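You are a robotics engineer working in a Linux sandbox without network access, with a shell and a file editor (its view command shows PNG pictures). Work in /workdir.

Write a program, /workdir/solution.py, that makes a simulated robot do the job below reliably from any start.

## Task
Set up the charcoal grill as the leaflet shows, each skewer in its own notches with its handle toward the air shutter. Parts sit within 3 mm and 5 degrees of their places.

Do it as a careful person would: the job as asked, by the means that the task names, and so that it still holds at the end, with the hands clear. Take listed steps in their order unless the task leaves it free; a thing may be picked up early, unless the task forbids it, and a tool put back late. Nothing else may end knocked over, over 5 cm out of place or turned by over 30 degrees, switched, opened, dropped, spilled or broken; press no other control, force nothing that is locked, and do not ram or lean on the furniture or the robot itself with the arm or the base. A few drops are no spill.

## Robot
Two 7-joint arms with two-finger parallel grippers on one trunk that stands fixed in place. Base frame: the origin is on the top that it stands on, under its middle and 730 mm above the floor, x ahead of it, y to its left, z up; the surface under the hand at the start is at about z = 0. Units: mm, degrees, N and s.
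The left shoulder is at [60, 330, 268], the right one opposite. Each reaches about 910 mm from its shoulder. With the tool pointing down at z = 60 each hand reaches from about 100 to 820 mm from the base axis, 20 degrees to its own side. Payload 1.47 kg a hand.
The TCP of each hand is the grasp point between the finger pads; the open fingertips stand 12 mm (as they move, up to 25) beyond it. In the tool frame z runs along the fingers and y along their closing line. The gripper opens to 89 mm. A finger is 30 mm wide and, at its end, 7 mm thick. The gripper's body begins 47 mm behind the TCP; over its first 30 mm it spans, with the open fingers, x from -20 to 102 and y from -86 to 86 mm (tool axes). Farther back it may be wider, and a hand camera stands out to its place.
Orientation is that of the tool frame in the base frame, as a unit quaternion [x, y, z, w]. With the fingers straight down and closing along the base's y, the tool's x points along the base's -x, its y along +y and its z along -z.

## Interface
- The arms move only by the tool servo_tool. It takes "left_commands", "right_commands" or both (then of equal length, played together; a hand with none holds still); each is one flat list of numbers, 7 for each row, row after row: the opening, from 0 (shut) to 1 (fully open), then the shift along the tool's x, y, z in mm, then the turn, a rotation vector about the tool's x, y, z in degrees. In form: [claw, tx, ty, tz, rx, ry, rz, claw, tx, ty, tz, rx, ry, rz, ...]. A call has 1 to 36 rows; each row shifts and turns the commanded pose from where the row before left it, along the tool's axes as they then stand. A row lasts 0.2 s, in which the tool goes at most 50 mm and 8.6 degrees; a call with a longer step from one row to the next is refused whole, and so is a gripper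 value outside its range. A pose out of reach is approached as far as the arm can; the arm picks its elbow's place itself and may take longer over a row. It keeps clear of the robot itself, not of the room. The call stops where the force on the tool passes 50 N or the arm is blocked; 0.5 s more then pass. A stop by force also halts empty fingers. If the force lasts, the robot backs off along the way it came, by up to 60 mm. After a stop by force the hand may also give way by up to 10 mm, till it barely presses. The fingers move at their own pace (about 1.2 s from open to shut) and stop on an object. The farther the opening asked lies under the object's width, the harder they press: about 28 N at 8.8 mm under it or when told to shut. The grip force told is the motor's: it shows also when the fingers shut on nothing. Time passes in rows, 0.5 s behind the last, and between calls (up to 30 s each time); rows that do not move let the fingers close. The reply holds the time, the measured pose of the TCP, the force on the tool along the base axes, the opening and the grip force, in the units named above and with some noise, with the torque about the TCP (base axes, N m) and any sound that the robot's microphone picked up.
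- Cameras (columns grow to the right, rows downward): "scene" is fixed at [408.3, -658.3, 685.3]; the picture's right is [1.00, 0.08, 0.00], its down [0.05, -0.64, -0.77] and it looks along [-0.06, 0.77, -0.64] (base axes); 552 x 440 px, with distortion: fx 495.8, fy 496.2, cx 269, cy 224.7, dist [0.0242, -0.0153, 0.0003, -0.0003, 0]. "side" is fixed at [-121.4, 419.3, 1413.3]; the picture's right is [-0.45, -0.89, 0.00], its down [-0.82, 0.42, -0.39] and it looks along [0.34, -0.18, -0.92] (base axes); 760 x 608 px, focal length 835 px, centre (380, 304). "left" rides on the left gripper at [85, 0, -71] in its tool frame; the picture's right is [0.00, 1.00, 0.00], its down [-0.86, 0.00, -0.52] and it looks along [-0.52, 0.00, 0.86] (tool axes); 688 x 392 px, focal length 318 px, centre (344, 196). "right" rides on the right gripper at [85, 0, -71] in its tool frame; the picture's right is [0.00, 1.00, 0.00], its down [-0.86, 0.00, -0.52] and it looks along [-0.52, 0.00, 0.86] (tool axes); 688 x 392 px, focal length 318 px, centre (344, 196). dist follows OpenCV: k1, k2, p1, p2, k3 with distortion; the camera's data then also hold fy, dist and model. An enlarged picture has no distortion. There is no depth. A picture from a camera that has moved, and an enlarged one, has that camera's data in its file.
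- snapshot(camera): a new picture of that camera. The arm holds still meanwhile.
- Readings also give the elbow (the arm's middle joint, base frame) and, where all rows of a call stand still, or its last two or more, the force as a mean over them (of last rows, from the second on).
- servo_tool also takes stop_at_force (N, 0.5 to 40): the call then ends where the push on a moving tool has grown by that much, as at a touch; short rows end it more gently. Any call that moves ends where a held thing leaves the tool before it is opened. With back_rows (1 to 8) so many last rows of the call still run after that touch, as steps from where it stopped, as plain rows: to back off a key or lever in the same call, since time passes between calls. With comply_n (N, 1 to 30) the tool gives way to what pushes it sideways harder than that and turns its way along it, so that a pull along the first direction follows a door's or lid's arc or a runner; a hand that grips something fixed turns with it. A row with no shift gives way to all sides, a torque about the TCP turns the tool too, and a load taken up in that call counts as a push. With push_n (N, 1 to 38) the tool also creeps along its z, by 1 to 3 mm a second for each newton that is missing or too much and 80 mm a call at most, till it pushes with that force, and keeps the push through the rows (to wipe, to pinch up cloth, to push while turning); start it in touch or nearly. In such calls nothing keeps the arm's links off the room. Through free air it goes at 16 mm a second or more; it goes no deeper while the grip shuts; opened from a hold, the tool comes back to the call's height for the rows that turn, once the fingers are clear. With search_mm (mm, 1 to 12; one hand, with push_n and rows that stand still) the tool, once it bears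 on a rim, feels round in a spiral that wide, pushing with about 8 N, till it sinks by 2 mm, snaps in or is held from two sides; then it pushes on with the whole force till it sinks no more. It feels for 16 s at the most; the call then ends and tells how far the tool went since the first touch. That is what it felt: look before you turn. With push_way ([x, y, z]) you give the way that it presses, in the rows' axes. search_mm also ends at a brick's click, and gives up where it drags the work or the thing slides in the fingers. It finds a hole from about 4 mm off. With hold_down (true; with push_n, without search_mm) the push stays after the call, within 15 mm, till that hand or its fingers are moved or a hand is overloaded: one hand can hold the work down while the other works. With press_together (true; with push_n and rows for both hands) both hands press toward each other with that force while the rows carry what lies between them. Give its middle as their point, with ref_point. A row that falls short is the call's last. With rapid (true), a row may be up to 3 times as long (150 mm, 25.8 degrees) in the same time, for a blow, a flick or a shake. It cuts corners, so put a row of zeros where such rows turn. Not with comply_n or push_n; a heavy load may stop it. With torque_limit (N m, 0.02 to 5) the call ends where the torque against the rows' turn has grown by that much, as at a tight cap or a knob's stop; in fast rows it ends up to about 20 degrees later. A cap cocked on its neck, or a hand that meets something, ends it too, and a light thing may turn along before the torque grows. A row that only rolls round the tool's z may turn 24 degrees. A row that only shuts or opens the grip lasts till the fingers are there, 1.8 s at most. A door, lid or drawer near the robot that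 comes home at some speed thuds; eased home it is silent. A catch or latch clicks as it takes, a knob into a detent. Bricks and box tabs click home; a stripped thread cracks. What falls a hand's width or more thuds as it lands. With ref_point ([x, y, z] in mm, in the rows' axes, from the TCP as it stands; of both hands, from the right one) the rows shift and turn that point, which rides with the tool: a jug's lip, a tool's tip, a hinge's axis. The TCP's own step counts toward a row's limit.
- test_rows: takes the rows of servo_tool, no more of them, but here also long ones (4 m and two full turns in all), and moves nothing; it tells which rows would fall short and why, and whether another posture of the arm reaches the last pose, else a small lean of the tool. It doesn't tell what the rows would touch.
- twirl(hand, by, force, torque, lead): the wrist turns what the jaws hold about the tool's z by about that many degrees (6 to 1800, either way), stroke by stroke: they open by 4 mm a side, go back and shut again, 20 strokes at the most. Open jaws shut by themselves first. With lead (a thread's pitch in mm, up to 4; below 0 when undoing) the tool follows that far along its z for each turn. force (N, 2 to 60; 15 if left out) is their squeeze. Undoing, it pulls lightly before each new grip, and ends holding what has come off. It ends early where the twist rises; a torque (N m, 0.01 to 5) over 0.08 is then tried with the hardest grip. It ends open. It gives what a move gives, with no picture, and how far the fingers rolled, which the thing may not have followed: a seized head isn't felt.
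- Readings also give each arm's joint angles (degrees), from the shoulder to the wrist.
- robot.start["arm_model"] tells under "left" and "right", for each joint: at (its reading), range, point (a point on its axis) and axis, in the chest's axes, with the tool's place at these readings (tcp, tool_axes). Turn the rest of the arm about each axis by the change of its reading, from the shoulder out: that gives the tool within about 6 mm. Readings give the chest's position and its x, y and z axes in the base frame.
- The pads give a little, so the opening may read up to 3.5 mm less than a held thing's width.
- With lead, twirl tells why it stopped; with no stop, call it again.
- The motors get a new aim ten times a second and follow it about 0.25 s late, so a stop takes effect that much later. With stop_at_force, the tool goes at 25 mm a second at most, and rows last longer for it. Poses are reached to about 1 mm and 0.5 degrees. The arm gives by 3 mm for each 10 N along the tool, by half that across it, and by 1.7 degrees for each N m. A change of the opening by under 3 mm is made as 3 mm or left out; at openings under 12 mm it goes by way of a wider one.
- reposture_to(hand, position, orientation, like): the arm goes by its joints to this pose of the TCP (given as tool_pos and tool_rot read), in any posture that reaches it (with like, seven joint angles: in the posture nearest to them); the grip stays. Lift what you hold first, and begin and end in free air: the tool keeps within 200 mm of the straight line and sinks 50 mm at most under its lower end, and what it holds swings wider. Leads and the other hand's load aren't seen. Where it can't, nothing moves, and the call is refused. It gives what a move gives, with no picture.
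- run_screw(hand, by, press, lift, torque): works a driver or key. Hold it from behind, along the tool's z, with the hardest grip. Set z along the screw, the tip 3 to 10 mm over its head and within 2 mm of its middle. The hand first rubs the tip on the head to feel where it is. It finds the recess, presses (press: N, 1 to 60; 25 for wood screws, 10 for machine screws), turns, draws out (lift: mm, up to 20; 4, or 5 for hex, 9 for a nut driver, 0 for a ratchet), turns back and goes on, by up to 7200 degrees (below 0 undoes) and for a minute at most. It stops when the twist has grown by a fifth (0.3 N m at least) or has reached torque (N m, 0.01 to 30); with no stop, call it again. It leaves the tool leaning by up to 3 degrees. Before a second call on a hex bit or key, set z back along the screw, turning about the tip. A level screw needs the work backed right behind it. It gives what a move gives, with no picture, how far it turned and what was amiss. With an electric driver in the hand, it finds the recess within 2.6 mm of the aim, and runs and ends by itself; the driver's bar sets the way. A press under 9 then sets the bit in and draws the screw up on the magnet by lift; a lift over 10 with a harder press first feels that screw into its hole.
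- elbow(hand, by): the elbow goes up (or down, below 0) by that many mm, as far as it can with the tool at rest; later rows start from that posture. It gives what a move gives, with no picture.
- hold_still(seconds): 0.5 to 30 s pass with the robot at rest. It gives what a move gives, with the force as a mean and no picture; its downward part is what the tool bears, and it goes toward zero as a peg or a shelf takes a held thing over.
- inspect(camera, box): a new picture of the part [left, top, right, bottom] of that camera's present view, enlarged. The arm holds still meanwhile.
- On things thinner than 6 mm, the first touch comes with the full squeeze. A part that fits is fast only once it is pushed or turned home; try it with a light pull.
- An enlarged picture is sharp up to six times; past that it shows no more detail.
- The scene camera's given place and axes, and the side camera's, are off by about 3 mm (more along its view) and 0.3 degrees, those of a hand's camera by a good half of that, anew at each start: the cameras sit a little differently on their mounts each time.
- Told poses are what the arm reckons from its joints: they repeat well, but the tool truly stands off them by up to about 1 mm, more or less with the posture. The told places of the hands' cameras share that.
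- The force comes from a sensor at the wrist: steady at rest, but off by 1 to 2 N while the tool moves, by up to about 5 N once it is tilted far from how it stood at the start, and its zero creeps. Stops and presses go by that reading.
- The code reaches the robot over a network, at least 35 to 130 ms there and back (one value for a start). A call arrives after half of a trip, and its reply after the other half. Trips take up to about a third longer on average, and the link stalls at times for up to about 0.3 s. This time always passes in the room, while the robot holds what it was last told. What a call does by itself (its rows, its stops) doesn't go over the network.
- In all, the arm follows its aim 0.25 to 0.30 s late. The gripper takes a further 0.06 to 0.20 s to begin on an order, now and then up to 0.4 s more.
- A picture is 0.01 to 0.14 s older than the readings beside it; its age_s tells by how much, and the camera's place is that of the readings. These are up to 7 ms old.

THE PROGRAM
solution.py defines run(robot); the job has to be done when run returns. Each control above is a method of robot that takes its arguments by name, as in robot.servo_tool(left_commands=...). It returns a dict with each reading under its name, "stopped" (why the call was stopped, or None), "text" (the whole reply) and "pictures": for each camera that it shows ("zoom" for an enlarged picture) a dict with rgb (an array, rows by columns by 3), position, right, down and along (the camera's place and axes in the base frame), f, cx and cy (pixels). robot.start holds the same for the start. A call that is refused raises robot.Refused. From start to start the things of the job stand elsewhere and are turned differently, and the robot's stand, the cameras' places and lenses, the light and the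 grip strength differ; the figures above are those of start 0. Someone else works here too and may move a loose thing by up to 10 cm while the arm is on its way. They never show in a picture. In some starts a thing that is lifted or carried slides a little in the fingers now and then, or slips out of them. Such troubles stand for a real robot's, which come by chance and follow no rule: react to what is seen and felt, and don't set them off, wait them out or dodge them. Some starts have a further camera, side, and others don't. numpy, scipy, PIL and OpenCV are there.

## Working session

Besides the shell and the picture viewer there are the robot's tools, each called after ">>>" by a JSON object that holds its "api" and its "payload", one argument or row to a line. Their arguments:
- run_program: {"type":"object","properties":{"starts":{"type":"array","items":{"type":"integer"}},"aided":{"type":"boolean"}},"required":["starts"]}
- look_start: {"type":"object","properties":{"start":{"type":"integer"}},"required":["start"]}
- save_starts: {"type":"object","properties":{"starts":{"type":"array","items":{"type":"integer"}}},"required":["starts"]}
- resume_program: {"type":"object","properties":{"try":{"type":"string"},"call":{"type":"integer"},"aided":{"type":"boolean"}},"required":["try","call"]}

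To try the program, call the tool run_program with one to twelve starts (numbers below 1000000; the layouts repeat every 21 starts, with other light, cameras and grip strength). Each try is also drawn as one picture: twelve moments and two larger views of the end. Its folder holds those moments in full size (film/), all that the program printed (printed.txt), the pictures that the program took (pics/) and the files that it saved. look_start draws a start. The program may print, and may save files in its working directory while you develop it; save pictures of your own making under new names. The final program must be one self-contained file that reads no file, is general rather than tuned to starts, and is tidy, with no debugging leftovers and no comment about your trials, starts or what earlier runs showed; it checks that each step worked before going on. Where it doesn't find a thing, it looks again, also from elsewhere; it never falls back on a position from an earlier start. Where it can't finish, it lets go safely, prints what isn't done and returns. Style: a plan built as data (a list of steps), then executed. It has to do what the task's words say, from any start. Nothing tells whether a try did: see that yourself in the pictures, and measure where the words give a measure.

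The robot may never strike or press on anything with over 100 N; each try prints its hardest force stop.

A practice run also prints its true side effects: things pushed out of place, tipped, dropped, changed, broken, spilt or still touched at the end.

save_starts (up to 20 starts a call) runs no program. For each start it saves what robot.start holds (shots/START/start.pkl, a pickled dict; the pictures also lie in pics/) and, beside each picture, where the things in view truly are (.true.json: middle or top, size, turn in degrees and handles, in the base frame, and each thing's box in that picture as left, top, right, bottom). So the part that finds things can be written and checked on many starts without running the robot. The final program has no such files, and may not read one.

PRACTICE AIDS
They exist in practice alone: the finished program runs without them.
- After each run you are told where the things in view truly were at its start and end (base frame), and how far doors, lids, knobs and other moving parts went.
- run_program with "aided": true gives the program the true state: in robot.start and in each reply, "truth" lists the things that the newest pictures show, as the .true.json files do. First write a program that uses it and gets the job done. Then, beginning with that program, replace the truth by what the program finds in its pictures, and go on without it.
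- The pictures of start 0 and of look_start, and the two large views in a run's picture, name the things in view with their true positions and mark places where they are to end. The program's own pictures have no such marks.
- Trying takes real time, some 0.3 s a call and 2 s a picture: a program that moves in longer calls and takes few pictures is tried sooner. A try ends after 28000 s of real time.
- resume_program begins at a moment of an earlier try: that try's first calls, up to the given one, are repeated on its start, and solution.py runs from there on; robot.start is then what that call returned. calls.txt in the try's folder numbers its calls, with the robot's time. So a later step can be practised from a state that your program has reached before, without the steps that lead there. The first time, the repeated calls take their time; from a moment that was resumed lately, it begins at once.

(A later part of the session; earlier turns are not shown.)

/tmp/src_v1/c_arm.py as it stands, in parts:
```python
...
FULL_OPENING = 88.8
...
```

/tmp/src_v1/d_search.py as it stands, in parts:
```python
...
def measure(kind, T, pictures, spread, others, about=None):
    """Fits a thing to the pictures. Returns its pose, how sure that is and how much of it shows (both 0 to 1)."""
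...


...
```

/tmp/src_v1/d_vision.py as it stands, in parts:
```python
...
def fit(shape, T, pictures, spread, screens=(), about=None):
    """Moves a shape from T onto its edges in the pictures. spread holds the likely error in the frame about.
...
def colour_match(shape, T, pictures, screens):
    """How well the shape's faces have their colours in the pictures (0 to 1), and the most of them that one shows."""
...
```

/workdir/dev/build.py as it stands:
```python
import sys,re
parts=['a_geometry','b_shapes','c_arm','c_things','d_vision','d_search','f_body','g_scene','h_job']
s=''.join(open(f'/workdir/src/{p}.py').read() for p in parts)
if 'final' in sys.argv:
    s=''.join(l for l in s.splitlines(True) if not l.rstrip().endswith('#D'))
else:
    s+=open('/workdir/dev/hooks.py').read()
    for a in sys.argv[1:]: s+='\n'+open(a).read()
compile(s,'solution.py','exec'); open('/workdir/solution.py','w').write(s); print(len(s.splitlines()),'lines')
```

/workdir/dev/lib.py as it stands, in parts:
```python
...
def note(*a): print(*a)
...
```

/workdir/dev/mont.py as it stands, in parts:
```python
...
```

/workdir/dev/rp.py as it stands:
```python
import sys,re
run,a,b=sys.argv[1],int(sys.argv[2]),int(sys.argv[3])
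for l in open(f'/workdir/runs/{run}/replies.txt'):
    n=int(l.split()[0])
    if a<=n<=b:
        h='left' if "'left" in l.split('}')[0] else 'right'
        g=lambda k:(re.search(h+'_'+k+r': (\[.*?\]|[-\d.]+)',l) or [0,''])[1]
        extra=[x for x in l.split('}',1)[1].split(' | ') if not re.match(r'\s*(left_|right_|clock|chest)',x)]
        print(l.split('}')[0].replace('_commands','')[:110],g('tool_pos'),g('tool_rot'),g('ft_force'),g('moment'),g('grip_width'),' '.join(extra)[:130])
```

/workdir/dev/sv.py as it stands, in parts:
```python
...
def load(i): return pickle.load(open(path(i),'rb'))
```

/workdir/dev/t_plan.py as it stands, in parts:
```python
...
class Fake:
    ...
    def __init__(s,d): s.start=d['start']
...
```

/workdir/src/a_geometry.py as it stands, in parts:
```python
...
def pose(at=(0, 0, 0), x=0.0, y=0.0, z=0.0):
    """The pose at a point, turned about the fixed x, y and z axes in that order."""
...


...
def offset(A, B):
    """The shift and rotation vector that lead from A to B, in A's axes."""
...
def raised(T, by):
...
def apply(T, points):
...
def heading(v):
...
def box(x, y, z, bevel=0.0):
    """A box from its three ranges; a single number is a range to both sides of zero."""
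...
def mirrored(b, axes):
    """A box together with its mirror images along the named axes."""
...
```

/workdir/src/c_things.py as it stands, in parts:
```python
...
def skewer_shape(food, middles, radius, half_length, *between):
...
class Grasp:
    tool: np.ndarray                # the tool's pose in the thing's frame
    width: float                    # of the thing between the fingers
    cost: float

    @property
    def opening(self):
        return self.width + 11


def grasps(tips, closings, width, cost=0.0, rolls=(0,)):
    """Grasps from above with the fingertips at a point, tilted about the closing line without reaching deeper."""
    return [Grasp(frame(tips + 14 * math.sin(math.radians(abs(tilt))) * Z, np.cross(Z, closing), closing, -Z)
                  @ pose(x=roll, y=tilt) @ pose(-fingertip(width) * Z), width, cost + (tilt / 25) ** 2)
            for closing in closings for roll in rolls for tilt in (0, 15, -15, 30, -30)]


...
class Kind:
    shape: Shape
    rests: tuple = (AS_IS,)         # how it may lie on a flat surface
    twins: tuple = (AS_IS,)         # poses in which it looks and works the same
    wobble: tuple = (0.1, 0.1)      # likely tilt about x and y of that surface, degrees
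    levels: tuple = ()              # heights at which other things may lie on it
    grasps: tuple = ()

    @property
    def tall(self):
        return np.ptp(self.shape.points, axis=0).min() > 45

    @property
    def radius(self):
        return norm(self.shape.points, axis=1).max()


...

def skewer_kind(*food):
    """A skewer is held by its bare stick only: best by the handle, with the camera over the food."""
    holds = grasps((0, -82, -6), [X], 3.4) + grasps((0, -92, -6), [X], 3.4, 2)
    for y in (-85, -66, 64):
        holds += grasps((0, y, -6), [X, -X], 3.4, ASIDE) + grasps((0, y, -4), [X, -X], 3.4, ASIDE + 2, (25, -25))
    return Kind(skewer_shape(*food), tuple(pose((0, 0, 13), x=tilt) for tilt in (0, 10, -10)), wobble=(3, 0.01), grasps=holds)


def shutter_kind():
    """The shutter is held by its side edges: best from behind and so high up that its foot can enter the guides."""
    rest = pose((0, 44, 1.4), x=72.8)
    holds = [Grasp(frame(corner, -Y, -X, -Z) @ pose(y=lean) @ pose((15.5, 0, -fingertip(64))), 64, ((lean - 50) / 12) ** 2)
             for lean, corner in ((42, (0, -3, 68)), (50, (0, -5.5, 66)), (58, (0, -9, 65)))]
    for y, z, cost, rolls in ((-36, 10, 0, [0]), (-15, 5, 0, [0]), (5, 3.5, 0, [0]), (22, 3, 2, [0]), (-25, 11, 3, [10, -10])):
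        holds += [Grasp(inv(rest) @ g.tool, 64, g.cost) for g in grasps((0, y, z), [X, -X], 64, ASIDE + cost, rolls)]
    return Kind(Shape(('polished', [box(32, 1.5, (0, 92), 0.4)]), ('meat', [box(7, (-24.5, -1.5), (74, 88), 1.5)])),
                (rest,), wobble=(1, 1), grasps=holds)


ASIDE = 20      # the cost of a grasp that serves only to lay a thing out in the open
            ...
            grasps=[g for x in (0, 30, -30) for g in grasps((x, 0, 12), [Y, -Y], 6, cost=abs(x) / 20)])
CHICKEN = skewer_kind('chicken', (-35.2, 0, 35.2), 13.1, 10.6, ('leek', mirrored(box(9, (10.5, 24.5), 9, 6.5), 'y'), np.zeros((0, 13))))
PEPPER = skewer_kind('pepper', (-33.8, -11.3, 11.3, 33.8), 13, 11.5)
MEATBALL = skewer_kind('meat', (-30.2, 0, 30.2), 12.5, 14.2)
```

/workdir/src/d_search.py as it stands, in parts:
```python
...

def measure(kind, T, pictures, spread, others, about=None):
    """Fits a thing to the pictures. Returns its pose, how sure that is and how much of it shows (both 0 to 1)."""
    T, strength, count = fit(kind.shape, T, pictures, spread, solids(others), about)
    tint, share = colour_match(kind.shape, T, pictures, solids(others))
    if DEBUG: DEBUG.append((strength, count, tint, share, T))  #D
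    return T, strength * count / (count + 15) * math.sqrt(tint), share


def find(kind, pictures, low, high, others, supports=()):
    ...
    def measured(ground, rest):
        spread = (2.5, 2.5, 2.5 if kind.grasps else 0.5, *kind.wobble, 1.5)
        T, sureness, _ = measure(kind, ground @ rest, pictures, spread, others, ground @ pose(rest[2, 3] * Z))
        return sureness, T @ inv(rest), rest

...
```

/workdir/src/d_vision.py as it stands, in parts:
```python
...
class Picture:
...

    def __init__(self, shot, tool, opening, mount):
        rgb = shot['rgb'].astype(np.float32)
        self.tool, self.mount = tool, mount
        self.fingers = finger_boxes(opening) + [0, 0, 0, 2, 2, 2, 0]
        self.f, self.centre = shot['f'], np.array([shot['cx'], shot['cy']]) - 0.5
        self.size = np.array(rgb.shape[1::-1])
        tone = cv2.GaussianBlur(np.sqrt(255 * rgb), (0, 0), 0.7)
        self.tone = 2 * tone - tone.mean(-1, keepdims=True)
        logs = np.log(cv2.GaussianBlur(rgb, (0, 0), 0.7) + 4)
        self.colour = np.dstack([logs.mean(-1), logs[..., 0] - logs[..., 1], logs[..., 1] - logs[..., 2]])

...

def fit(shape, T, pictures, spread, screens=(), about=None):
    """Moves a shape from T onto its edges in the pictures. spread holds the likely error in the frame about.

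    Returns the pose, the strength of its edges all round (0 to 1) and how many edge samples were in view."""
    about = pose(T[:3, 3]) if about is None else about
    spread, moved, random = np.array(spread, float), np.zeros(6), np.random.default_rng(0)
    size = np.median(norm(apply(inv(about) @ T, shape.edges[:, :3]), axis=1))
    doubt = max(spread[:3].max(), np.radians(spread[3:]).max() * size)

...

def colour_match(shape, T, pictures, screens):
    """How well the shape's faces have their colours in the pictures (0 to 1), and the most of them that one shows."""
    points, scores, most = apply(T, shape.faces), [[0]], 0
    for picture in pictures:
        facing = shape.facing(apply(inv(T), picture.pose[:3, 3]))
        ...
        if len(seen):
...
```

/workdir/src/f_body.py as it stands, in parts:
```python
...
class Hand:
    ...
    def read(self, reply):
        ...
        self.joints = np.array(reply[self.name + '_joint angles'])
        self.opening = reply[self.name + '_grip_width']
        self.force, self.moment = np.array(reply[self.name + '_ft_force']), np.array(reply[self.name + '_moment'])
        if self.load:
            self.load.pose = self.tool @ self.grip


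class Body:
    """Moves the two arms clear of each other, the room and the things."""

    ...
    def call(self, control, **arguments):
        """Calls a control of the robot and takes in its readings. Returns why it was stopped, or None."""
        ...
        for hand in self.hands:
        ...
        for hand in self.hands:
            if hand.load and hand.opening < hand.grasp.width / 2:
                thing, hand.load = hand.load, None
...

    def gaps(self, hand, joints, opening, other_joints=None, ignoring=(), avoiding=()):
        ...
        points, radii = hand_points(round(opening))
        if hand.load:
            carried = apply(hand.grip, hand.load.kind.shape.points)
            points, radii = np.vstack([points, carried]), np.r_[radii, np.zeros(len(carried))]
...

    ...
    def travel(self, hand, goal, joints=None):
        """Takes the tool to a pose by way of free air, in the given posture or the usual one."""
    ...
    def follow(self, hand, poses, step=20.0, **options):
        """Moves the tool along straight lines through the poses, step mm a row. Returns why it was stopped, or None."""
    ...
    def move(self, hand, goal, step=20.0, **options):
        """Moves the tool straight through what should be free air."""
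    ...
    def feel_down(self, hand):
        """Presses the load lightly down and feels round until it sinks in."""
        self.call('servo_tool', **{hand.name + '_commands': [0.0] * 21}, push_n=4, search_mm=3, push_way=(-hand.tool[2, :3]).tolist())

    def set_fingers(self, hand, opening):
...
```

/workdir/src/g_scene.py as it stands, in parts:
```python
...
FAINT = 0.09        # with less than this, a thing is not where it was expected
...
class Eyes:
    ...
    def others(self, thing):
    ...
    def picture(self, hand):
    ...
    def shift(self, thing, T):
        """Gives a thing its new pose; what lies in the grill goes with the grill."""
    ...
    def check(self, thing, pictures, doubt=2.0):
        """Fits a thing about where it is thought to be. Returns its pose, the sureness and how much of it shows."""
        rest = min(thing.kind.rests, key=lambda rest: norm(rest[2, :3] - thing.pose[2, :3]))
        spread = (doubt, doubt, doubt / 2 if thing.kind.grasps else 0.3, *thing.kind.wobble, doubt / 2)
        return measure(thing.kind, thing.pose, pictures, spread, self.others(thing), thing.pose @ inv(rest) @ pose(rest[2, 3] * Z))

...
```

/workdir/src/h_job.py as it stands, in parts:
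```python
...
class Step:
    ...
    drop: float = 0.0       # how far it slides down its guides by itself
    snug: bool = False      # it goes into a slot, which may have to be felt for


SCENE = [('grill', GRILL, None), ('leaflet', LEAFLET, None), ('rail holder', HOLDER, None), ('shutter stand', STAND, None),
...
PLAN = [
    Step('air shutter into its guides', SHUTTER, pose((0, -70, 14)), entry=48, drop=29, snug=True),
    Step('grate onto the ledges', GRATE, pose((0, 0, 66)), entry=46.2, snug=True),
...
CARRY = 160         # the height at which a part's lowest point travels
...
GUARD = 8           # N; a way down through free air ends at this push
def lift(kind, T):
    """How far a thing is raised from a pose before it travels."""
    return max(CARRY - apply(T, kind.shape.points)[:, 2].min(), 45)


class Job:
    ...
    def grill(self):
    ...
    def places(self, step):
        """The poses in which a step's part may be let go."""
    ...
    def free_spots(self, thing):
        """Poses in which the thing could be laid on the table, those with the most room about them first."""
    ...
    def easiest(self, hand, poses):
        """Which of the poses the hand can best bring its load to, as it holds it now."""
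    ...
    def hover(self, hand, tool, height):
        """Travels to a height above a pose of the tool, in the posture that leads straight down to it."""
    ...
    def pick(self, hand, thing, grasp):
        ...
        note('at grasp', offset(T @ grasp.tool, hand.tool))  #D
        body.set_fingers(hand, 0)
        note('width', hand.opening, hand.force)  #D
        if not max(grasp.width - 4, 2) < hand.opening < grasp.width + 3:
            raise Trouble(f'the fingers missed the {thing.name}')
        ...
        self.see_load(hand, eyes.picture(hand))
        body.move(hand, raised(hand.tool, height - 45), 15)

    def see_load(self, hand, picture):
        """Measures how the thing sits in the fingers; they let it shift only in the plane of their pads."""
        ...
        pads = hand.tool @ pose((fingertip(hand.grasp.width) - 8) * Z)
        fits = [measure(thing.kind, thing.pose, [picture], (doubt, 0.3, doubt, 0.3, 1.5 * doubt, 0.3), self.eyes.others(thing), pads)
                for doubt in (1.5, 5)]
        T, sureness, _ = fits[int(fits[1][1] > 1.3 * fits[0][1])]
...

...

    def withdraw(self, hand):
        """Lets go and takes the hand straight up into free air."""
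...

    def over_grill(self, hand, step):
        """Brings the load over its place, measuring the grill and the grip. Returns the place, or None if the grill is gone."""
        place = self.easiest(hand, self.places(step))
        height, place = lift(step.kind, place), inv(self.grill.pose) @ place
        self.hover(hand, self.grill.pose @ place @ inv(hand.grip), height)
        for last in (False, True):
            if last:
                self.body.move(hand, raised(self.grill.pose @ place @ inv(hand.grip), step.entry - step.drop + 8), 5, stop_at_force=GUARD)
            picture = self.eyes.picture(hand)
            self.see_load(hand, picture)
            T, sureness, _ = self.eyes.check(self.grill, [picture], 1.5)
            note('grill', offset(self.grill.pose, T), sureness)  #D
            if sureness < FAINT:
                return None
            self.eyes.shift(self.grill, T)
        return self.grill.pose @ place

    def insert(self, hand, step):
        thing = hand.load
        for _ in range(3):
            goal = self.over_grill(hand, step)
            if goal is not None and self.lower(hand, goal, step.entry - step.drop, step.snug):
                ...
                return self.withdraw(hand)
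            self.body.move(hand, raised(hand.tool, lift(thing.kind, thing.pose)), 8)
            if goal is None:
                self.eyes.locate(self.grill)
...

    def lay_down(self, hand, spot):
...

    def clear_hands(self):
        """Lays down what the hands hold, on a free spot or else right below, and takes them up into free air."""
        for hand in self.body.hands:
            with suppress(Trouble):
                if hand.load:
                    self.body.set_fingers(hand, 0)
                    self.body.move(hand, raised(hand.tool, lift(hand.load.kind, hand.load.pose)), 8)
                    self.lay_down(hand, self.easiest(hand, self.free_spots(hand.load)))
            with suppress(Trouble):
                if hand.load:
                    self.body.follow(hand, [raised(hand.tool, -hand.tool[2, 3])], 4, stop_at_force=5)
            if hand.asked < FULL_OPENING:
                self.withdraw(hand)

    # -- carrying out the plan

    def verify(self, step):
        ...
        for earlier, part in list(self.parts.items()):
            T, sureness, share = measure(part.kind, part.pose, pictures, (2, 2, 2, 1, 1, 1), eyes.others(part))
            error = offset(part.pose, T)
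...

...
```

View /workdir/v/a.png

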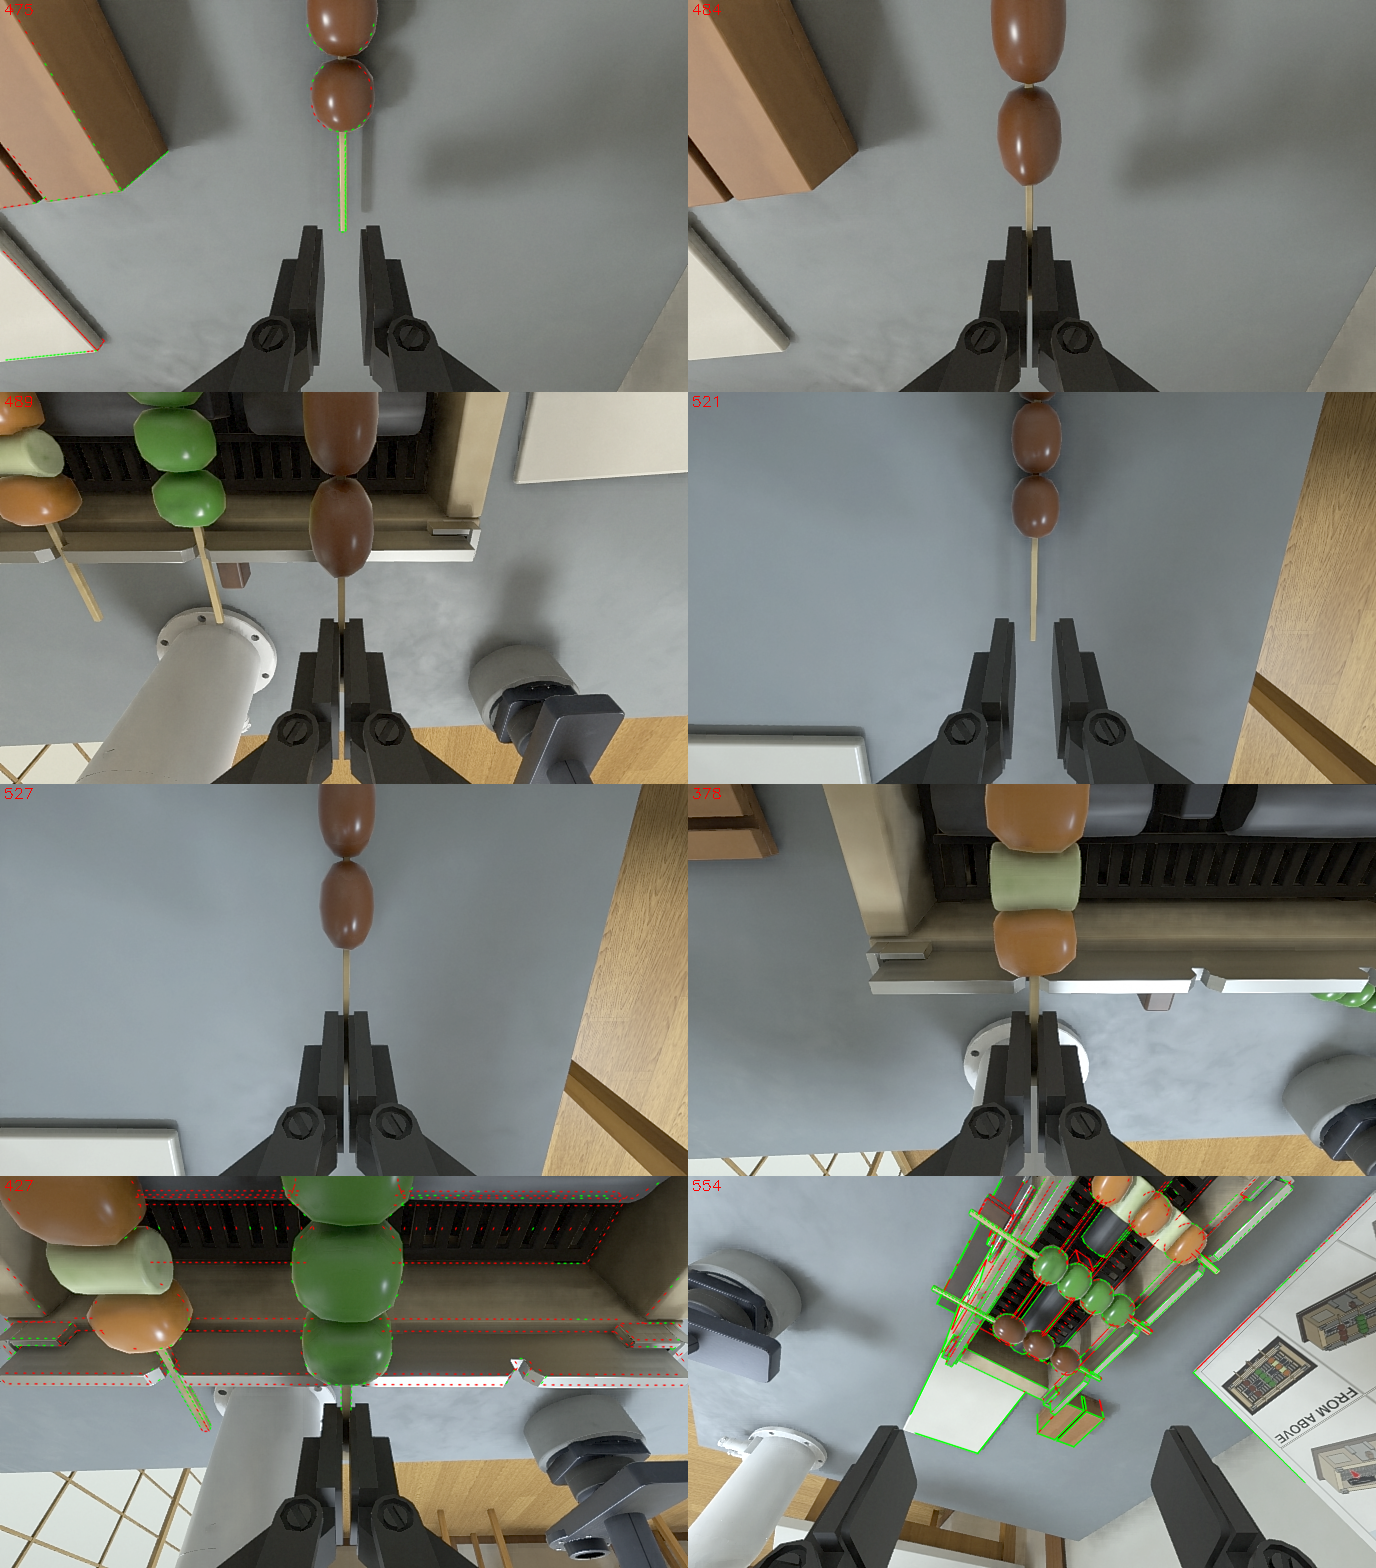

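```bash
cd /workdir; cat > dev/x3.py <<'E'
def go(job,hand):
    b=job.body; th=next(t for t in job.things if t.kind is MEATBALL)
    th.pose=job.eyes.check(th,[job.eyes.picture(hand)],1.5)[0]
    g=grasps((0,-15,-7),[X],25)[0]; T=th.pose@g.tool
    b.set_fingers(hand,37); b.move(hand,raised(T,45))
    for asked in (26,25,24.5,24,23.5,23,22.5,22,21,20,19,17):
        b.move(hand,T,8)
        hand.asked=asked
        r=b.robot.servo_tool(right_commands=[asked/FULL_OPENING,0,0,0,0,0,0]); w=r['right_grip_width'],r['right_grip_force']
        b.move(hand,raised(T,20),8); r=b.robot.hold_still(seconds=1)
        note(asked,w,r['right_grip_width'],r['right_grip_force'],r['right_ft_force'])
        b.move(hand,raised(T,0.5),4); b.set_fingers(hand,37)
        if asked in (24,23,22,21,20,19,17):
            b.move(hand,raised(T,30),8); p=job.eyes.picture(hand); note('  fit',offset(th.pose,job.eyes.check(th,[p],1.5)[0]),job.eyes.check(th,[p],1.5)[1])
E
dev/py dev/res.py 013_start3 475 dev/x3.py; grep -h '^35[34] ' runs/010_start0/replies.txt | grep -o 'left_grip_force: [0-9.]*'
```

```text
1534 lines
call 475
left_grip_force: 25.7
left_grip_force: 24.8
```

>>> {"api": "resume_program", "payload": {
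  "try": "013_start3",
  "call": 475
}}

```text
start 3: the program ran to its end; ended at 854 s after 65 calls; force stops 0; side effects: none; picture: runs/014_start3/film.png
truly, at the start (base frame, mm): clay table grill middle [291.0, 243.0, 62.0], turned -94.0 degrees; iron fire grate middle [117.0, 562.0, 16.0], turned -146.0 degrees; air shutter middle [401.0, -239.0, 4.0], turned 66.0 degrees; notched rail middle [303.0, 610.0, 20.0], turned -93.0 degrees; charcoal stick middle [490.0, -126.0, 13.0], turned -94.0 degrees; notched rail middle [450.0, 591.0, 12.0], turned 72.0 degrees; charcoal stick middle [645.0, -76.0, 13.0], turned -100.0 degrees; chicken skewer middle [462.0, 265.0, 13.0], turned -3.0 degrees; pepper skewer middle [141.0, 53.0, 13.0], turned 161.0 degrees; meatball skewer middle [572.0, 8.0, 13.0], turned -8.0 degrees; shutter stand middle [445.0, 15.0, 20.0], turned -90.0 degrees; skewer plate middle [295.0, -60.0, 5.0], turned -90.0 degrees; leaflet middle [632.0, 394.0, 133.0], turned -84.0 degrees
truly, at the end (base frame, mm): clay table grill middle [291.0, 243.0, 62.0], turned -94.0 degrees; iron fire grate middle [297.0, 244.0, 82.0], turned 86.0 degrees; air shutter middle [214.0, 249.0, 60.0], turned -94.0 degrees; notched rail middle [353.0, 239.0, 124.0], turned -94.0 degrees; charcoal stick middle [299.0, 304.0, 84.0], turned 86.0 degrees; notched rail middle [237.0, 247.0, 124.0], turned 86.0 degrees; charcoal stick middle [291.0, 181.0, 84.0], turned 86.0 degrees; chicken skewer middle [286.0, 309.0, 129.0], turned -93.0 degrees; pepper skewer middle [281.0, 243.0, 129.0], turned -94.0 degrees; meatball skewer middle [573.0, 8.0, 13.0], turned -9.0 degrees; shutter stand middle [445.0, 15.0, 20.0], turned -90.0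 degrees; skewer plate middle [295.0, -60.0, 5.0], turned -90.0 degrees; leaflet middle [632.0, 394.0, 133.0], turned -84.0 degrees
Traceback (most recent call last):
  File "solution.py", line 1500, in run
    try: _run(robot)
         ~~~~^^^^^^^
  File "solution.py", line 1520, in _run
    go(job,next(h for h in b.hands if h.name==E['hand']))
    ~~^^^^^^^^^^^^^^^^^^^^^^^^^^^^^^^^^^^^^^^^^^^^^^^^^^^
  File "solution.py", line 1530, in go
    b.move(hand,raised(T,20),8); r=b.robot.hold_still(seconds=1)
    ~~~~~~^^^^^^^^^^^^^^^^^^^^^
  File "solution.py", line 1008, in move
    raise Trouble(f'the {hand.name} arm was stopped: {stopped}')
<run_path>.Trouble: the right arm was stopped: stopped in row 2 (right hand): the held thing left the tool; the commanded pose is now the measured one
```

```bash
cd /workdir; cat runs/014_start3/log.txt
```

```text
[482 784s] 26 (26.1, 0.0) 26.1 0.1 [0.6, -0.7, -0.4]
[486 791s] 25 (25.2, 0.1) 25.2 0.1 [0.1, -0.3, -0.1]
[490 799s] 24.5 (24.3, 0.5) 24.9 1.0 [0.6, -0.5, -0.6]
[494 806s] 24 (24.9, 0.7) 24.9 0.2 [0.1, -0.5, -0.8]
[499 813s]   fit [-0.55  0.93 -0.12 -0.12 -0.    0.02] 0.3
[501 818s] 23.5 (27.3, 0.6) 24.0 0.5 [0.6, -0.2, -0.6]
[505 826s] 23 (23.7, 0.9) 23.1 1.3 [0.2, -0.5, -0.6]
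[510 833s]   fit [ 0.33  1.38 -0.17  0.02 -0.   -0.03] 0.28
[512 836s] 22.5 (22.8, 0.8) 22.8 1.0 [0.5, -0.5, -0.6]
[516 844s] 22 (22.5, 0.9) 22.5 1.4 [0.6, -0.5, -0.6]
[521 851s]   fit [-0.65  0.85 -0.11 -0.03 -0.   -0.38] 0.27
[523 854s] STOPPED servo_tool stopped in row 2 (right hand): the held thing left the tool; the commanded pose is now the measured one
[523 854s] Traceback (most recent call last):
  File "solution.py", line 1500, in run
    try: _run(robot)
         ~~~~^^^^^^^
  File "solution.py", line 1520, in _run
    go(job,next(h for h in b.hands if h.name==E['hand']))
    ~~^^^^^^^^^^^^^^^^^^^^^^^^^^^^^^^^^^^^^^^^^^^^^^^^^^^
  File "solution.py", line 1530, in go
    b.move(hand,raised(T,20),8); r=b.robot.hold_still(seconds=1)
    ~~~~~~^^^^^^^^^^^^^^^^^^^^^
  File "solution.py", line 1008, in move
    raise Trouble(f'the {hand.name} arm was stopped: {stopped}')
<run_path>.Trouble: the right arm was stopped: stopped in row 2 (right hand): the held thing left the tool; the commanded pose is now the measured one

[523 854s] cpu 0.75
```

```bash
cd /workdir; python3 dev/rp.py 014_start3 512 523 | cut -c1-230; grep '^523 ' runs/014_start3/replies.txt | tr '|' '\n' | grep -v left_ ; python3 dev/mont.py v/a.png 2 n 1 $(ls runs/014_start3/pics/*right.png | tail -2) $(ls runs/014_start3/film/* | tail -2)
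```

```text
512 servo_tool {'right': (3, [0.25, -0.14, 0.13, -6.71, -0.0, 0.01, -0.13]) [572.3, 6.1, 51.5] [0.757, 0.653, 0.0, 0.0] [0.4, -0.3, -0.6] [0.04, 0.09, 0.01] 22.8 right joints allow a turn about the tool's z of: [250.0, -150.0]
513 servo_tool {'right': (5, [0.25, 0.01, 0.02, 3.97, -0.0, 0.0, 0.02]) [572.3, 6.2, 31.2] [0.757, 0.653, 0.0, 0.0] [0.0, -0.6, 0.0] [0.09, 0.01, 0.01] 22.8 right joints allow a turn about the tool's z of: [250.0, -150.0]
514 servo_tool {'right': (1, [0.42, 0.0, 0.0, 0.0, 0.0, 0.0, 0.0]) [572.3, 6.2, 31.1] [0.757, 0.653, 0.0, 0.0] [0.0, -0.5, -0.1] [0.07, 0.0, 0.01] 36.9 right joints allow a turn about the tool's z of: [250.0, -150.0]
515 servo_tool {'right': (1, [0.42, -0.05, 0.12, -0.04, -0.0, 0.02, 0.11]) [572.3, 6.2, 31.1] [0.757, 0.653, 0.0, 0.0] [0.1, -0.7, -0.1] [0.09, 0.02, 0.01] 36.9 right joints allow a turn about the tool's z of: [250.0, -150.0]
516 servo_tool {'right': (3, [0.25, -0.02, 0.04, -6.68, -0.0, 0.01, 0.04]) [573.0, 6.5, 51.0] [0.757, 0.653, 0.0, 0.0] [0.5, -0.5, -0.7] [0.06, 0.1, 0.0] 22.5 right joints allow a turn about the tool's z of: [250.0, -150.0]
517 servo_tool {'right': (5, [0.25, -0.09, -0.11, 3.87, -0.0, 0.0, 0.02]) [572.0, 5.8, 31.1] [0.757, 0.653, -0.001, 0.001] [0.4, -0.6, -0.6] [0.07, 0.09, 0.0] 22.5 right joints allow a turn about the tool's z of: [250.0, -150.0]
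518 servo_tool {'right': (1, [0.42, 0.0, 0.0, 0.0, 0.0, 0.0, 0.0]) [572.0, 5.8, 31.0] [0.76, 0.65, -0.001, 0.001] [0.4, -0.6, 0.0] [0.09, 0.08, 0.0] 37.2 right joints allow a turn about the tool's z of: [250.0, -150.0]
519 servo_tool {'right': (4, [0.42, 0.08, 0.09, -7.53, 0.0, 0.05, -0.09]) [572.2, 6.0, 61.6] [0.758, 0.652, 0.001, -0.002] [0.6, -0.1, -0.2] [0.02, 0.12, 0.0] 37.2 right joints allow a turn about the tool's z of: [250.0, -150.0]
520 hold_still {'seconds': 0.7 [572.2, 5.9, 61.2] [0.758, 0.652, 0.001, -0.002] [0.5, -0.3, -0.2] [0.05, 0.1, 0.0] 37.2 
522 servo_tool {'right': (4, [0.42, 0.04, 0.06, 7.52, -0.02, -0.05, -0.01]) [572.6, 6.4, 31.6] [0.758, 0.652, 0.001, -0.002] [0.5, -0.5, 0.3] [0.07, 0.08, 0.0] 37.2 right joints allow a turn about the tool's z of: [250.0, -150.0]
523 servo_tool {'right': (3, [0.24, -0.07, -0.06, -6.51, -0.03, -0.07, -0.02]) [572.2, 6.2, 43.3] [0.758, 0.652, 0.001, -0.002] [0.6, -0.5, -0.1] [0.07, 0.1, 0.01] 21.3 right joints allow a turn about the tool's z of: [250.0, -150
523 servo_tool {'right_commands': (3, [0.24, -0.07, -0.06, -6.51, -0.03, -0.07, -0.02])} clock: 854.2 
 right_tool_pos: [572.2, 6.2, 43.3] 
 right_tool_rot: [0.758, 0.652, 0.001, -0.002] 
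 right_ft_force: [0.6, -0.5, -0.1] 
 right_moment: [0.07, 0.1, 0.01] 
 right_grip_width: 21.3 
 right_grip_force: 0.2 
 right_joint angles: [30.8, 40.0, 3.0, 91.5, -2.3, 48.4, -46.9] 
 right_elbow: [255.2, -211.0, 459.0] 
 right joints allow a turn about the tool's z of: [250.0, -150.0] 
 chest position: [-0.1, 0.1, 268.0] 
 chest axes: [[1.0, 0.0, 0.0], [0.0, 1.0, 0.0], [0.0, 0.0, 1.0]] 
 stopped in row 2 (right hand): the held thing left the tool; the commanded pose is now the measured one
```

View /workdir/v/a.png

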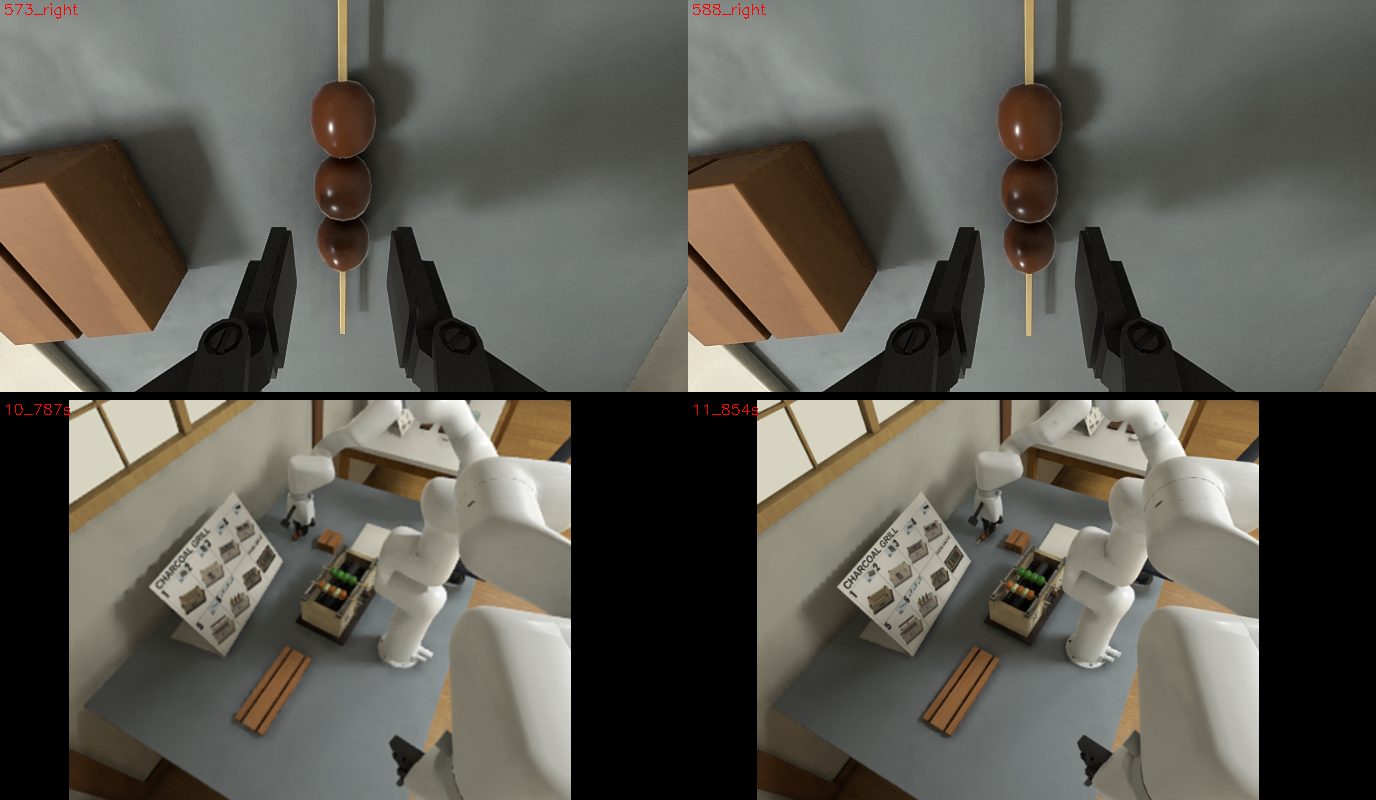

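```bash
cd /workdir; cat > dev/x3.py <<'E'
def go(job,hand):
    b=job.body; th=next(t for t in job.things if t.kind is MEATBALL)
    th.pose=job.eyes.check(th,[job.eyes.picture(hand)],1.5)[0]
    g=grasps((0,-15,-7),[X],25)[0]; T=th.pose@g.tool
    b.set_fingers(hand,37); b.move(hand,raised(T,45))
    def rd(r): return f"{r['right_grip_width']}/{r['right_grip_force']}/{r['right_ft_force'][2]}"
    for asked in (22,21,21,20,20,19,18,17,16,15):
        b.move(hand,T,8)
        hand.asked=asked
        out=[rd(b.robot.servo_tool(right_commands=[asked/FULL_OPENING,0,0,0,0,0,0]))]
        out+=[rd(b.robot.hold_still(seconds=.5)) for _ in range(4)]
        s=b.follow(hand,[raised(T,15)],5); out+=['|',bool(s)]+[rd(b.robot.hold_still(seconds=1)) for _ in range(3)]
        b.follow(hand,[raised(T,0.5)],4); b.set_fingers(hand,37)
        b.move(hand,raised(T,30),8); p=job.eyes.picture(hand); F,s,_=job.eyes.check(th,[p],1.5)
        note(asked,*out,offset(th.pose,F),s); th.pose=F; T=pose([*F[:2,3],13],z=heading(F[:,0]))@g.tool
E
dev/py dev/res.py 013_start3 475 dev/x3.py
```

```text
1535 lines
call 475
```

>>> {"api": "resume_program", "payload": {
  "try": "013_start3",
  "call": 475
}}

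```text
start 3: the program ran to its end; ended at 968 s after 155 calls; force stops 0; side effects: none; picture: runs/015_start3/film.png
truly, at the start (base frame, mm): clay table grill middle [291.0, 243.0, 62.0], turned -94.0 degrees; iron fire grate middle [117.0, 562.0, 16.0], turned -146.0 degrees; air shutter middle [401.0, -239.0, 4.0], turned 66.0 degrees; notched rail middle [303.0, 610.0, 20.0], turned -93.0 degrees; charcoal stick middle [490.0, -126.0, 13.0], turned -94.0 degrees; notched rail middle [450.0, 591.0, 12.0], turned 72.0 degrees; charcoal stick middle [645.0, -76.0, 13.0], turned -100.0 degrees; chicken skewer middle [462.0, 265.0, 13.0], turned -3.0 degrees; pepper skewer middle [141.0, 53.0, 13.0], turned 161.0 degrees; meatball skewer middle [572.0, 8.0, 13.0], turned -8.0 degrees; shutter stand middle [445.0, 15.0, 20.0], turned -90.0 degrees; skewer plate middle [295.0, -60.0, 5.0], turned -90.0 degrees; leaflet middle [632.0, 394.0, 133.0], turned -84.0 degrees
truly, at the end (base frame, mm): clay table grill middle [291.0, 243.0, 62.0], turned -94.0 degrees; iron fire grate middle [297.0, 244.0, 82.0], turned 86.0 degrees; air shutter middle [214.0, 249.0, 60.0], turned -94.0 degrees; notched rail middle [353.0, 239.0, 124.0], turned -94.0 degrees; charcoal stick middle [299.0, 304.0, 84.0], turned 86.0 degrees; notched rail middle [237.0, 247.0, 124.0], turned 86.0 degrees; charcoal stick middle [291.0, 181.0, 84.0], turned 86.0 degrees; chicken skewer middle [286.0, 309.0, 129.0], turned -93.0 degrees; pepper skewer middle [281.0, 243.0, 129.0], turned -94.0 degrees; meatball skewer middle [568.0, 9.0, 13.0], turned -9.0 degrees; shutter stand middle [445.0, 15.0, 20.0], turned -90.0 degrees; skewer plate middle [295.0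, -60.0, 5.0], turned -90.0 degrees; leaflet middle [632.0, 394.0, 133.0], turned -84.0 degrees
```

```bash
cd /workdir; cat runs/015_start3/log.txt
```

```text
[487 800s] 22 22.8/1.4/-0.5 22.8/1.9/-0.5 22.8/1.6/-0.5 22.8/1.6/-0.4 22.8/1.5/-0.6 | False 22.8/1.5/-0.6 22.8/1.2/-0.7 22.8/1.4/-0.8 [-0.15  0.22 -0.02 -0.04  0.    0.11] 0.35
[494 818s] 21 21.9/2.8/-0.3 22.5/2.4/-0.2 22.5/2.9/0.2 22.5/3.1/0.1 22.5/2.8/0.1 | False 22.5/2.3/-0.9 22.5/2.5/-0.8 21.9/2.6/-0.9 [-0.7  -0.14  0.02  0.04  0.    0.11] 0.34
[501 836s] 21 22.5/2.0/0.4 22.5/2.0/0.4 22.5/2.8/0.4 22.5/2.3/0.7 22.5/2.0/0.3 | False 22.5/1.9/-1.0 22.5/2.0/-1.0 22.5/2.4/-1.0 [-0.78 -0.15  0.01 -0.05  0.    0.04] 0.35
[508 855s] 20 21.3/4.6/0.1 21.3/3.9/0.1 21.3/3.7/-0.2 21.3/4.1/-0.1 21.3/4.0/-0.1 | False 21.3/3.8/-0.6 21.3/3.6/-0.7 21.3/3.8/-0.7 [-0.35  0.01 -0.   -0.05  0.   -0.01] 0.36
[515 874s] 20 21.3/4.0/-0.2 21.3/4.0/0.1 21.3/3.8/-0.1 21.3/4.3/-0.1 21.3/3.8/0.0 | False 21.3/3.7/-0.5 21.3/4.2/-0.7 21.3/3.9/-0.5 [-0.86  0.43 -0.06  0.05  0.    0.02] 0.35
[522 893s] 19 20.7/4.5/0.2 20.7/5.1/0.1 20.7/4.5/0.0 20.7/4.8/0.2 20.7/5.0/0.0 | False 20.7/4.7/-0.8 20.7/5.3/-0.7 20.7/4.8/-0.8 [ 0.57  0.66 -0.07 -0.14 -0.   -0.  ] 0.3
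[529 911s] 18 20.1/6.9/0.9 20.1/6.1/0.1 20.1/6.4/0.0 20.1/5.8/-0.1 20.1/6.5/0.3 | False 20.1/6.5/-0.3 20.1/6.6/-0.3 20.1/6.5/-0.3 [-0.74 -0.21  0.02  0.04  0.    0.06] 0.35
[536 930s] 17 19.5/6.7/0.4 19.5/7.8/0.4 19.5/6.7/0.4 19.5/7.1/0.7 19.5/7.1/0.3 | False 19.5/6.8/-0.2 19.5/6.7/-0.2 19.5/7.0/-0.2 [-0.32 -0.29  0.02 -0.01 -0.   -0.46] 0.28
[543 949s] 16 18.3/7.7/-0.3 18.3/7.5/-0.2 18.3/7.9/-0.2 18.3/7.2/-0.1 18.3/7.7/-0.2 | False 18.9/7.7/-0.6 18.9/8.0/-0.6 18.9/7.3/-0.6 [-0.87 -0.17 -0.    0.05  0.   -0.06] 0.3
[550 968s] 15 18.3/8.3/0.2 18.3/8.9/0.1 18.3/8.1/-0.1 18.3/8.2/0.0 18.3/8.0/0.2 | False 18.3/8.2/-0.4 18.3/8.7/-0.3 18.3/9.1/-0.2 [-0.31 -0.07 -0.02 -0.03 -0.   -0.43] 0.23
[550 968s] cpu 0.95
```

```bash
cd /workdir; cat > dev/ed.py <<'E'
def sub(f,a,b,n=1):
    f='/workdir/'+('src/'+next(p for p in ('a_geometry','b_shapes','c_arm','c_things','d_vision','d_search','f_body','g_scene','h_job') if p.endswith(f))+'.py' if '/' not in f else f)
    s=open(f).read(); assert a in s,(f,a); open(f,'w').write(s.replace(a,b,n))
def between(f,a,b,new):
    f='/workdir/src/'+next(p for p in ('a_geometry','b_shapes','c_arm','c_things','d_vision','d_search','f_body','g_scene','h_job') if p.endswith(f))+'.py'
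    s=open(f).read(); i=s.index(a); j=s.index(b,i+1) if b else len(s); open(f,'w').write(s[:i]+new+s[j:])
E
dev/py - <<'E'
from ed import *
sub('things',"""    cost: float

""","""    cost: float
    shut: float = 0.0               # the opening that is asked to hold it

""")
sub('things',"cost=0.0, rolls=(0,)):","cost=0.0, rolls=(0,), shut=0.0):")
sub('things',"cost + (tilt / 25) ** 2)","cost + (tilt / 25) ** 2, shut)")
sub('things',"""    grasps: tuple = ()
""","""    grasps: tuple = ()
    squeezed: Shape = None          # its shape between the fingers, if it is soft
""")
between('things',"def skewer_kind","def shutter_kind",'''def skewer_kind(shape, holds, squeezed=None):
    return Kind(shape, tuple(pose((0, 0, 13), x=tilt) for tilt in (0, 10, -10)), wobble=(3, 0.01), grasps=holds, squeezed=squeezed)


def stick_grasps():
    """A firm skewer is held by its bare stick: best by the handle, with the camera over the food."""
    holds = grasps((0, -82, -6), [X], 3.4) + grasps((0, -92, -6), [X], 3.4, 2)
    for y in (-85, -66, 64):
        holds += grasps((0, y, -6), [X, -X], 3.4, ASIDE) + grasps((0, y, -4), [X, -X], 3.4, ASIDE + 2, (25, -25))
    return holds


def soft_grasps():
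    """Soft meat is crushed wherever the skewer is pinched hard, so two balls are held with about 4 N."""
    return [g for y in (-15, 15) for cost, rolls in ((0, [0]), (ASIDE, [20, -20])) for g in grasps((0, y, -7), [X, -X], 25, cost, rolls, 20)]


''')
between('things',"CHICKEN =",None,'''LEEK = ('leek', mirrored(box(11, (10.5, 24.5), 7, 6.5), 'y'), np.zeros((0, 13)))
CHICKEN = skewer_kind(skewer_shape('chicken', (-35.2, 0, 35.2), 13.1, 10.6, LEEK), stick_grasps())
PEPPER = skewer_kind(skewer_shape('pepper', (-33.8, -11.3, 11.3, 33.8), 13, 11.5), stick_grasps())
MEATBALL = skewer_kind(skewer_shape('meat', (-30.2, 0, 30.2), 12.5, 14.2), soft_grasps(), skewer_shape('meat', (-30.2, 0, 30.2), 10.8, 14.2))
''')
sub('body',"        self.opening = reply[self.name + '_grip_width']","        self.opening, self.squeeze = reply[self.name + '_grip_width'], reply[self.name + '_grip_force']")
sub('body',"""            self.load.pose = self.tool @ self.grip
""","""            self.load.pose = self.tool @ self.grip

    def grips(self, grasp):
        return grasp.width / 2 < self.opening < grasp.width + 3 and self.squeeze > 1
""")
sub('body',"if hand.load and hand.opening < hand.grasp.width / 2:","if hand.load and (not hand.grips(hand.grasp) or 'left the tool' in (reply['stopped'] or '')):")
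sub('body',"        if hand.load:\n            carried","        if hand.load and hand.load not in ignoring:\n            carried")
sub('body',"""[0.0] * 21}, push_n=4, search_mm=3, push_way=(-hand.tool[2, :3]).tolist())""","""[hand.asked / FULL_OPENING, 0, 0, 0, 0, 0, 0] * 3},
                  push_n=4, search_mm=3, push_way=(-hand.tool[2, :3]).tolist())""")
# measure works on a shape
sub('search',"""def measure(kind, T, pictures, spread, others, about=None):
    \"\"\"Fits a thing to""","""def measure(shape, T, pictures, spread, others, about=None):
    \"\"\"Fits a thing's shape to""")
sub('search',"fit(kind.shape, T, pictures, spread","fit(shape, T, pictures, spread"); sub('search',"colour_match(kind.shape, T","colour_match(shape, T")
sub('search',"measure(kind, ground","measure(kind.shape, ground")
sub('scene',"measure(thing.kind,","measure(thing.kind.shape,"); sub('scene',"doubt / 2 if thing.kind.grasps else 0.3","doubt / 2 if thing.kind.grasps else 0.6")
sub('job',"measure(part.kind,","measure(part.kind.shape,")
sub('job',"""        fits = [measure(thing.kind, thing.pose, [picture], (doubt, 0.3, doubt, 0.3, 1.5 * doubt, 0.3), self.eyes.others(thing), pads)
                for doubt in (1.5, 5)]""","""        shape, others = thing.kind.squeezed or thing.kind.shape, self.eyes.others(thing)
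        fits = [measure(shape, thing.pose, [picture], (doubt, 0.3, doubt, 0.3, 1.5 * doubt, 0.3), others, pads) for doubt in (1.5, 5)]""")
sub('job',"""        body.set_fingers(hand, 0)
        note('width', hand.opening, hand.force)  #D
        if not max(grasp.width - 4, 2) < hand.opening < grasp.width + 3:""","""        body.set_fingers(hand, grasp.shut)
        body.call('hold_still', seconds=0.8)
        note('width', hand.opening, hand.squeeze, hand.force)  #D
        if not hand.grips(grasp):""")
sub('job',"""    snug: bool = False      # it goes into a slot, which may have to be felt for
""","""    snug: bool = False      # it goes into a slot, which may have to be felt for
    aside: float = 0.0      # how far in front of its place it comes down, to pass the top of the wall
""")
sub('job',"drop=29, snug=True)","drop=29, snug=True, aside=7)")
between('job',"    def over_grill","    def insert",'''    def over_grill(self, hand, step):
        """Brings the load over its place, measuring the grill and the grip. Returns the place, or None if the grill is gone."""
        place, pictures = inv(self.grill.pose) @ self.easiest(hand, self.places(step)), []

        def tool():
            return self.grill.pose @ pose(-step.aside * Y) @ place @ inv(hand.grip)

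        self.hover(hand, tool(), lift(step.kind, place))
        for height in (None, step.entry - step.drop + 8):
            if height:
                self.body.move(hand, raised(tool(), height), 5, stop_at_force=GUARD)
            pictures.append(self.eyes.picture(hand))
            self.see_load(hand, pictures[-1])
            T, sureness, _ = self.eyes.check(self.grill, pictures, 1.5)
            note('grill', offset(self.grill.pose, T), sureness)  #D
            if sureness < FAINT:
                return None
            self.eyes.shift(self.grill, T)
        return self.grill.pose @ place

''')
sub('job',"[:, 2].min(), 45)","[:, 2].min(), 90)")
sub('job',"""            self.body.move(hand, raised(hand.tool, lift(thing.kind, thing.pose)), 8)
            if goal""","""            self.rise(hand)
            if goal""")
sub('job',"""    def withdraw(self, hand):""","""    def rise(self, hand):
        \"\"\"Lifts the load straight up to where it can travel.\"\"\"
        self.body.move(hand, raised(hand.tool, max(CARRY - apply(hand.load.pose, hand.load.kind.shape.points)[:, 2].min(), 0)), 10)

    def withdraw(self, hand):""")
sub('job',"        body.move(hand, raised(hand.tool, height - 45), 15)\n","        self.rise(hand)\n")
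between('job',"    def clear_hands","    # -- carrying",'''    def clear_hands(self):
        """Lays what the hands hold on a free spot, or as a last resort right below, and takes them up into free air."""
        for hand in self.body.hands:
            for skip in range(4):
                with suppress(Trouble):
                    if hand.load:
                        self.rise(hand)
                        self.lay_down(hand, self.easiest(hand, self.free_spots(hand.load)[skip::4]))
            with suppress(Trouble):
                if hand.load:
                    self.body.follow(hand, [raised(hand.tool, -hand.tool[2, 3])], 4, stop_at_force=5)
            if hand.asked < FULL_OPENING:
                self.withdraw(hand)

''')
# the load hides the scene where it was when the picture was taken
sub('vision',"""    def __init__(self, shot, tool, opening, mount):""","""    def __init__(self, shot, tool, opening, mount):""")
E
python3 dev/build.py; time dev/py dev/t_plan.py $(seq 0 20) | cut -c1-250 | sed 's/| iron.*| \(.*chic\)/| ... \1/'
```

```text
1528 lines
 2 (stage l25 inf->20.8 416,-250)air  r1 0.4 | ... chic l4 3.0 | pepp l0 1.2 | meat r30 0.0 |  6s
 6 (stage l28 22->21.4 558,-88)air  r2 1.4 | ... chic l2 1.5 | pepp l2 1.4 | meat l32 1.0 |  5s
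 8 (stage r18 inf->20.2 422,-348)air  r1 0.2 | ... chic l2 1.8 | pepp r2 1.4 | meat l5 0.0 |  6s
11 air shutter put [482.15 103.41   2.29] 132
     left 29 [2.9] [-12.] [-5.] {'clay table grill': -12} {'clay table grill': -5}
     left 56 [1.7] [-13.] [-11.] {'clay table grill': -13} {'trunk': -6, 'clay table grill': -11}
     right 0 [0.4] [4.] [15.] {} {}
     right 12 [0.4] [4.] [10.] {} {}
12 (stage l38 inf->26.1 602,-12)air  l1 0.9 | ... chic l2 1.4 | pepp l0 0.2 | meat r35 0.1 |  8s
13 (stage l1 23->0.8 462,-152)air  r1 0.5 | ... chic l2 1.5 | pepp l2 1.3 | meat r5 0.0 |  7s
14 (stage l1 inf->0.9 580,74)air  r1 0.8 | ... chic l2 2.4 | pepp l2 1.5 | meat r37 0.4 |  7s
16 meatball skewer pick [ 259.71 -370.16   21.  ] 90
     left 55 [0.] [-11.] [3.] {'clay table grill': -11, 'iron fire grate': -3, 'notched rail': -6} {}
     left 40 [0.] [-11.] [3.] {'clay table grill': -11, 'iron fire grate': -3, 'notched rail': -6} {}
     right 54 [0.] [-2.] [40.] {'skewer plate': -2} {}
     right 48 [0.7] [-2.] [40.] {'skewer plate': -2} {}
17 air  r1 0.3 | ... chic l2 1.4 | (stage r75 20->20.1 580,30)pepp r0 0.1 | meat l35 0.0 |  8s
18 (stage r28 inf->20.9 542,8)air  l1 0.9 | ... chic r0 0.8 | pepp l0 0.1 | meat l30 0.0 |  8s
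19 (stage r38 inf->22.6 420,-414)air  l1 0.6 | ... chic r2 1.3 | pepp l0 0.1 | meat r0 0.0 |  7s
20 (stage r29 inf->21.5 502,92)air  r1 0.7 | ... chic l2 1.3 | (stage r72 23->20.6 420,-290)pepp r0 0.1 | meat r5 0.0 |  10s
real	2m15.192s
user	2m11.448s
sys	0m1.165s
```

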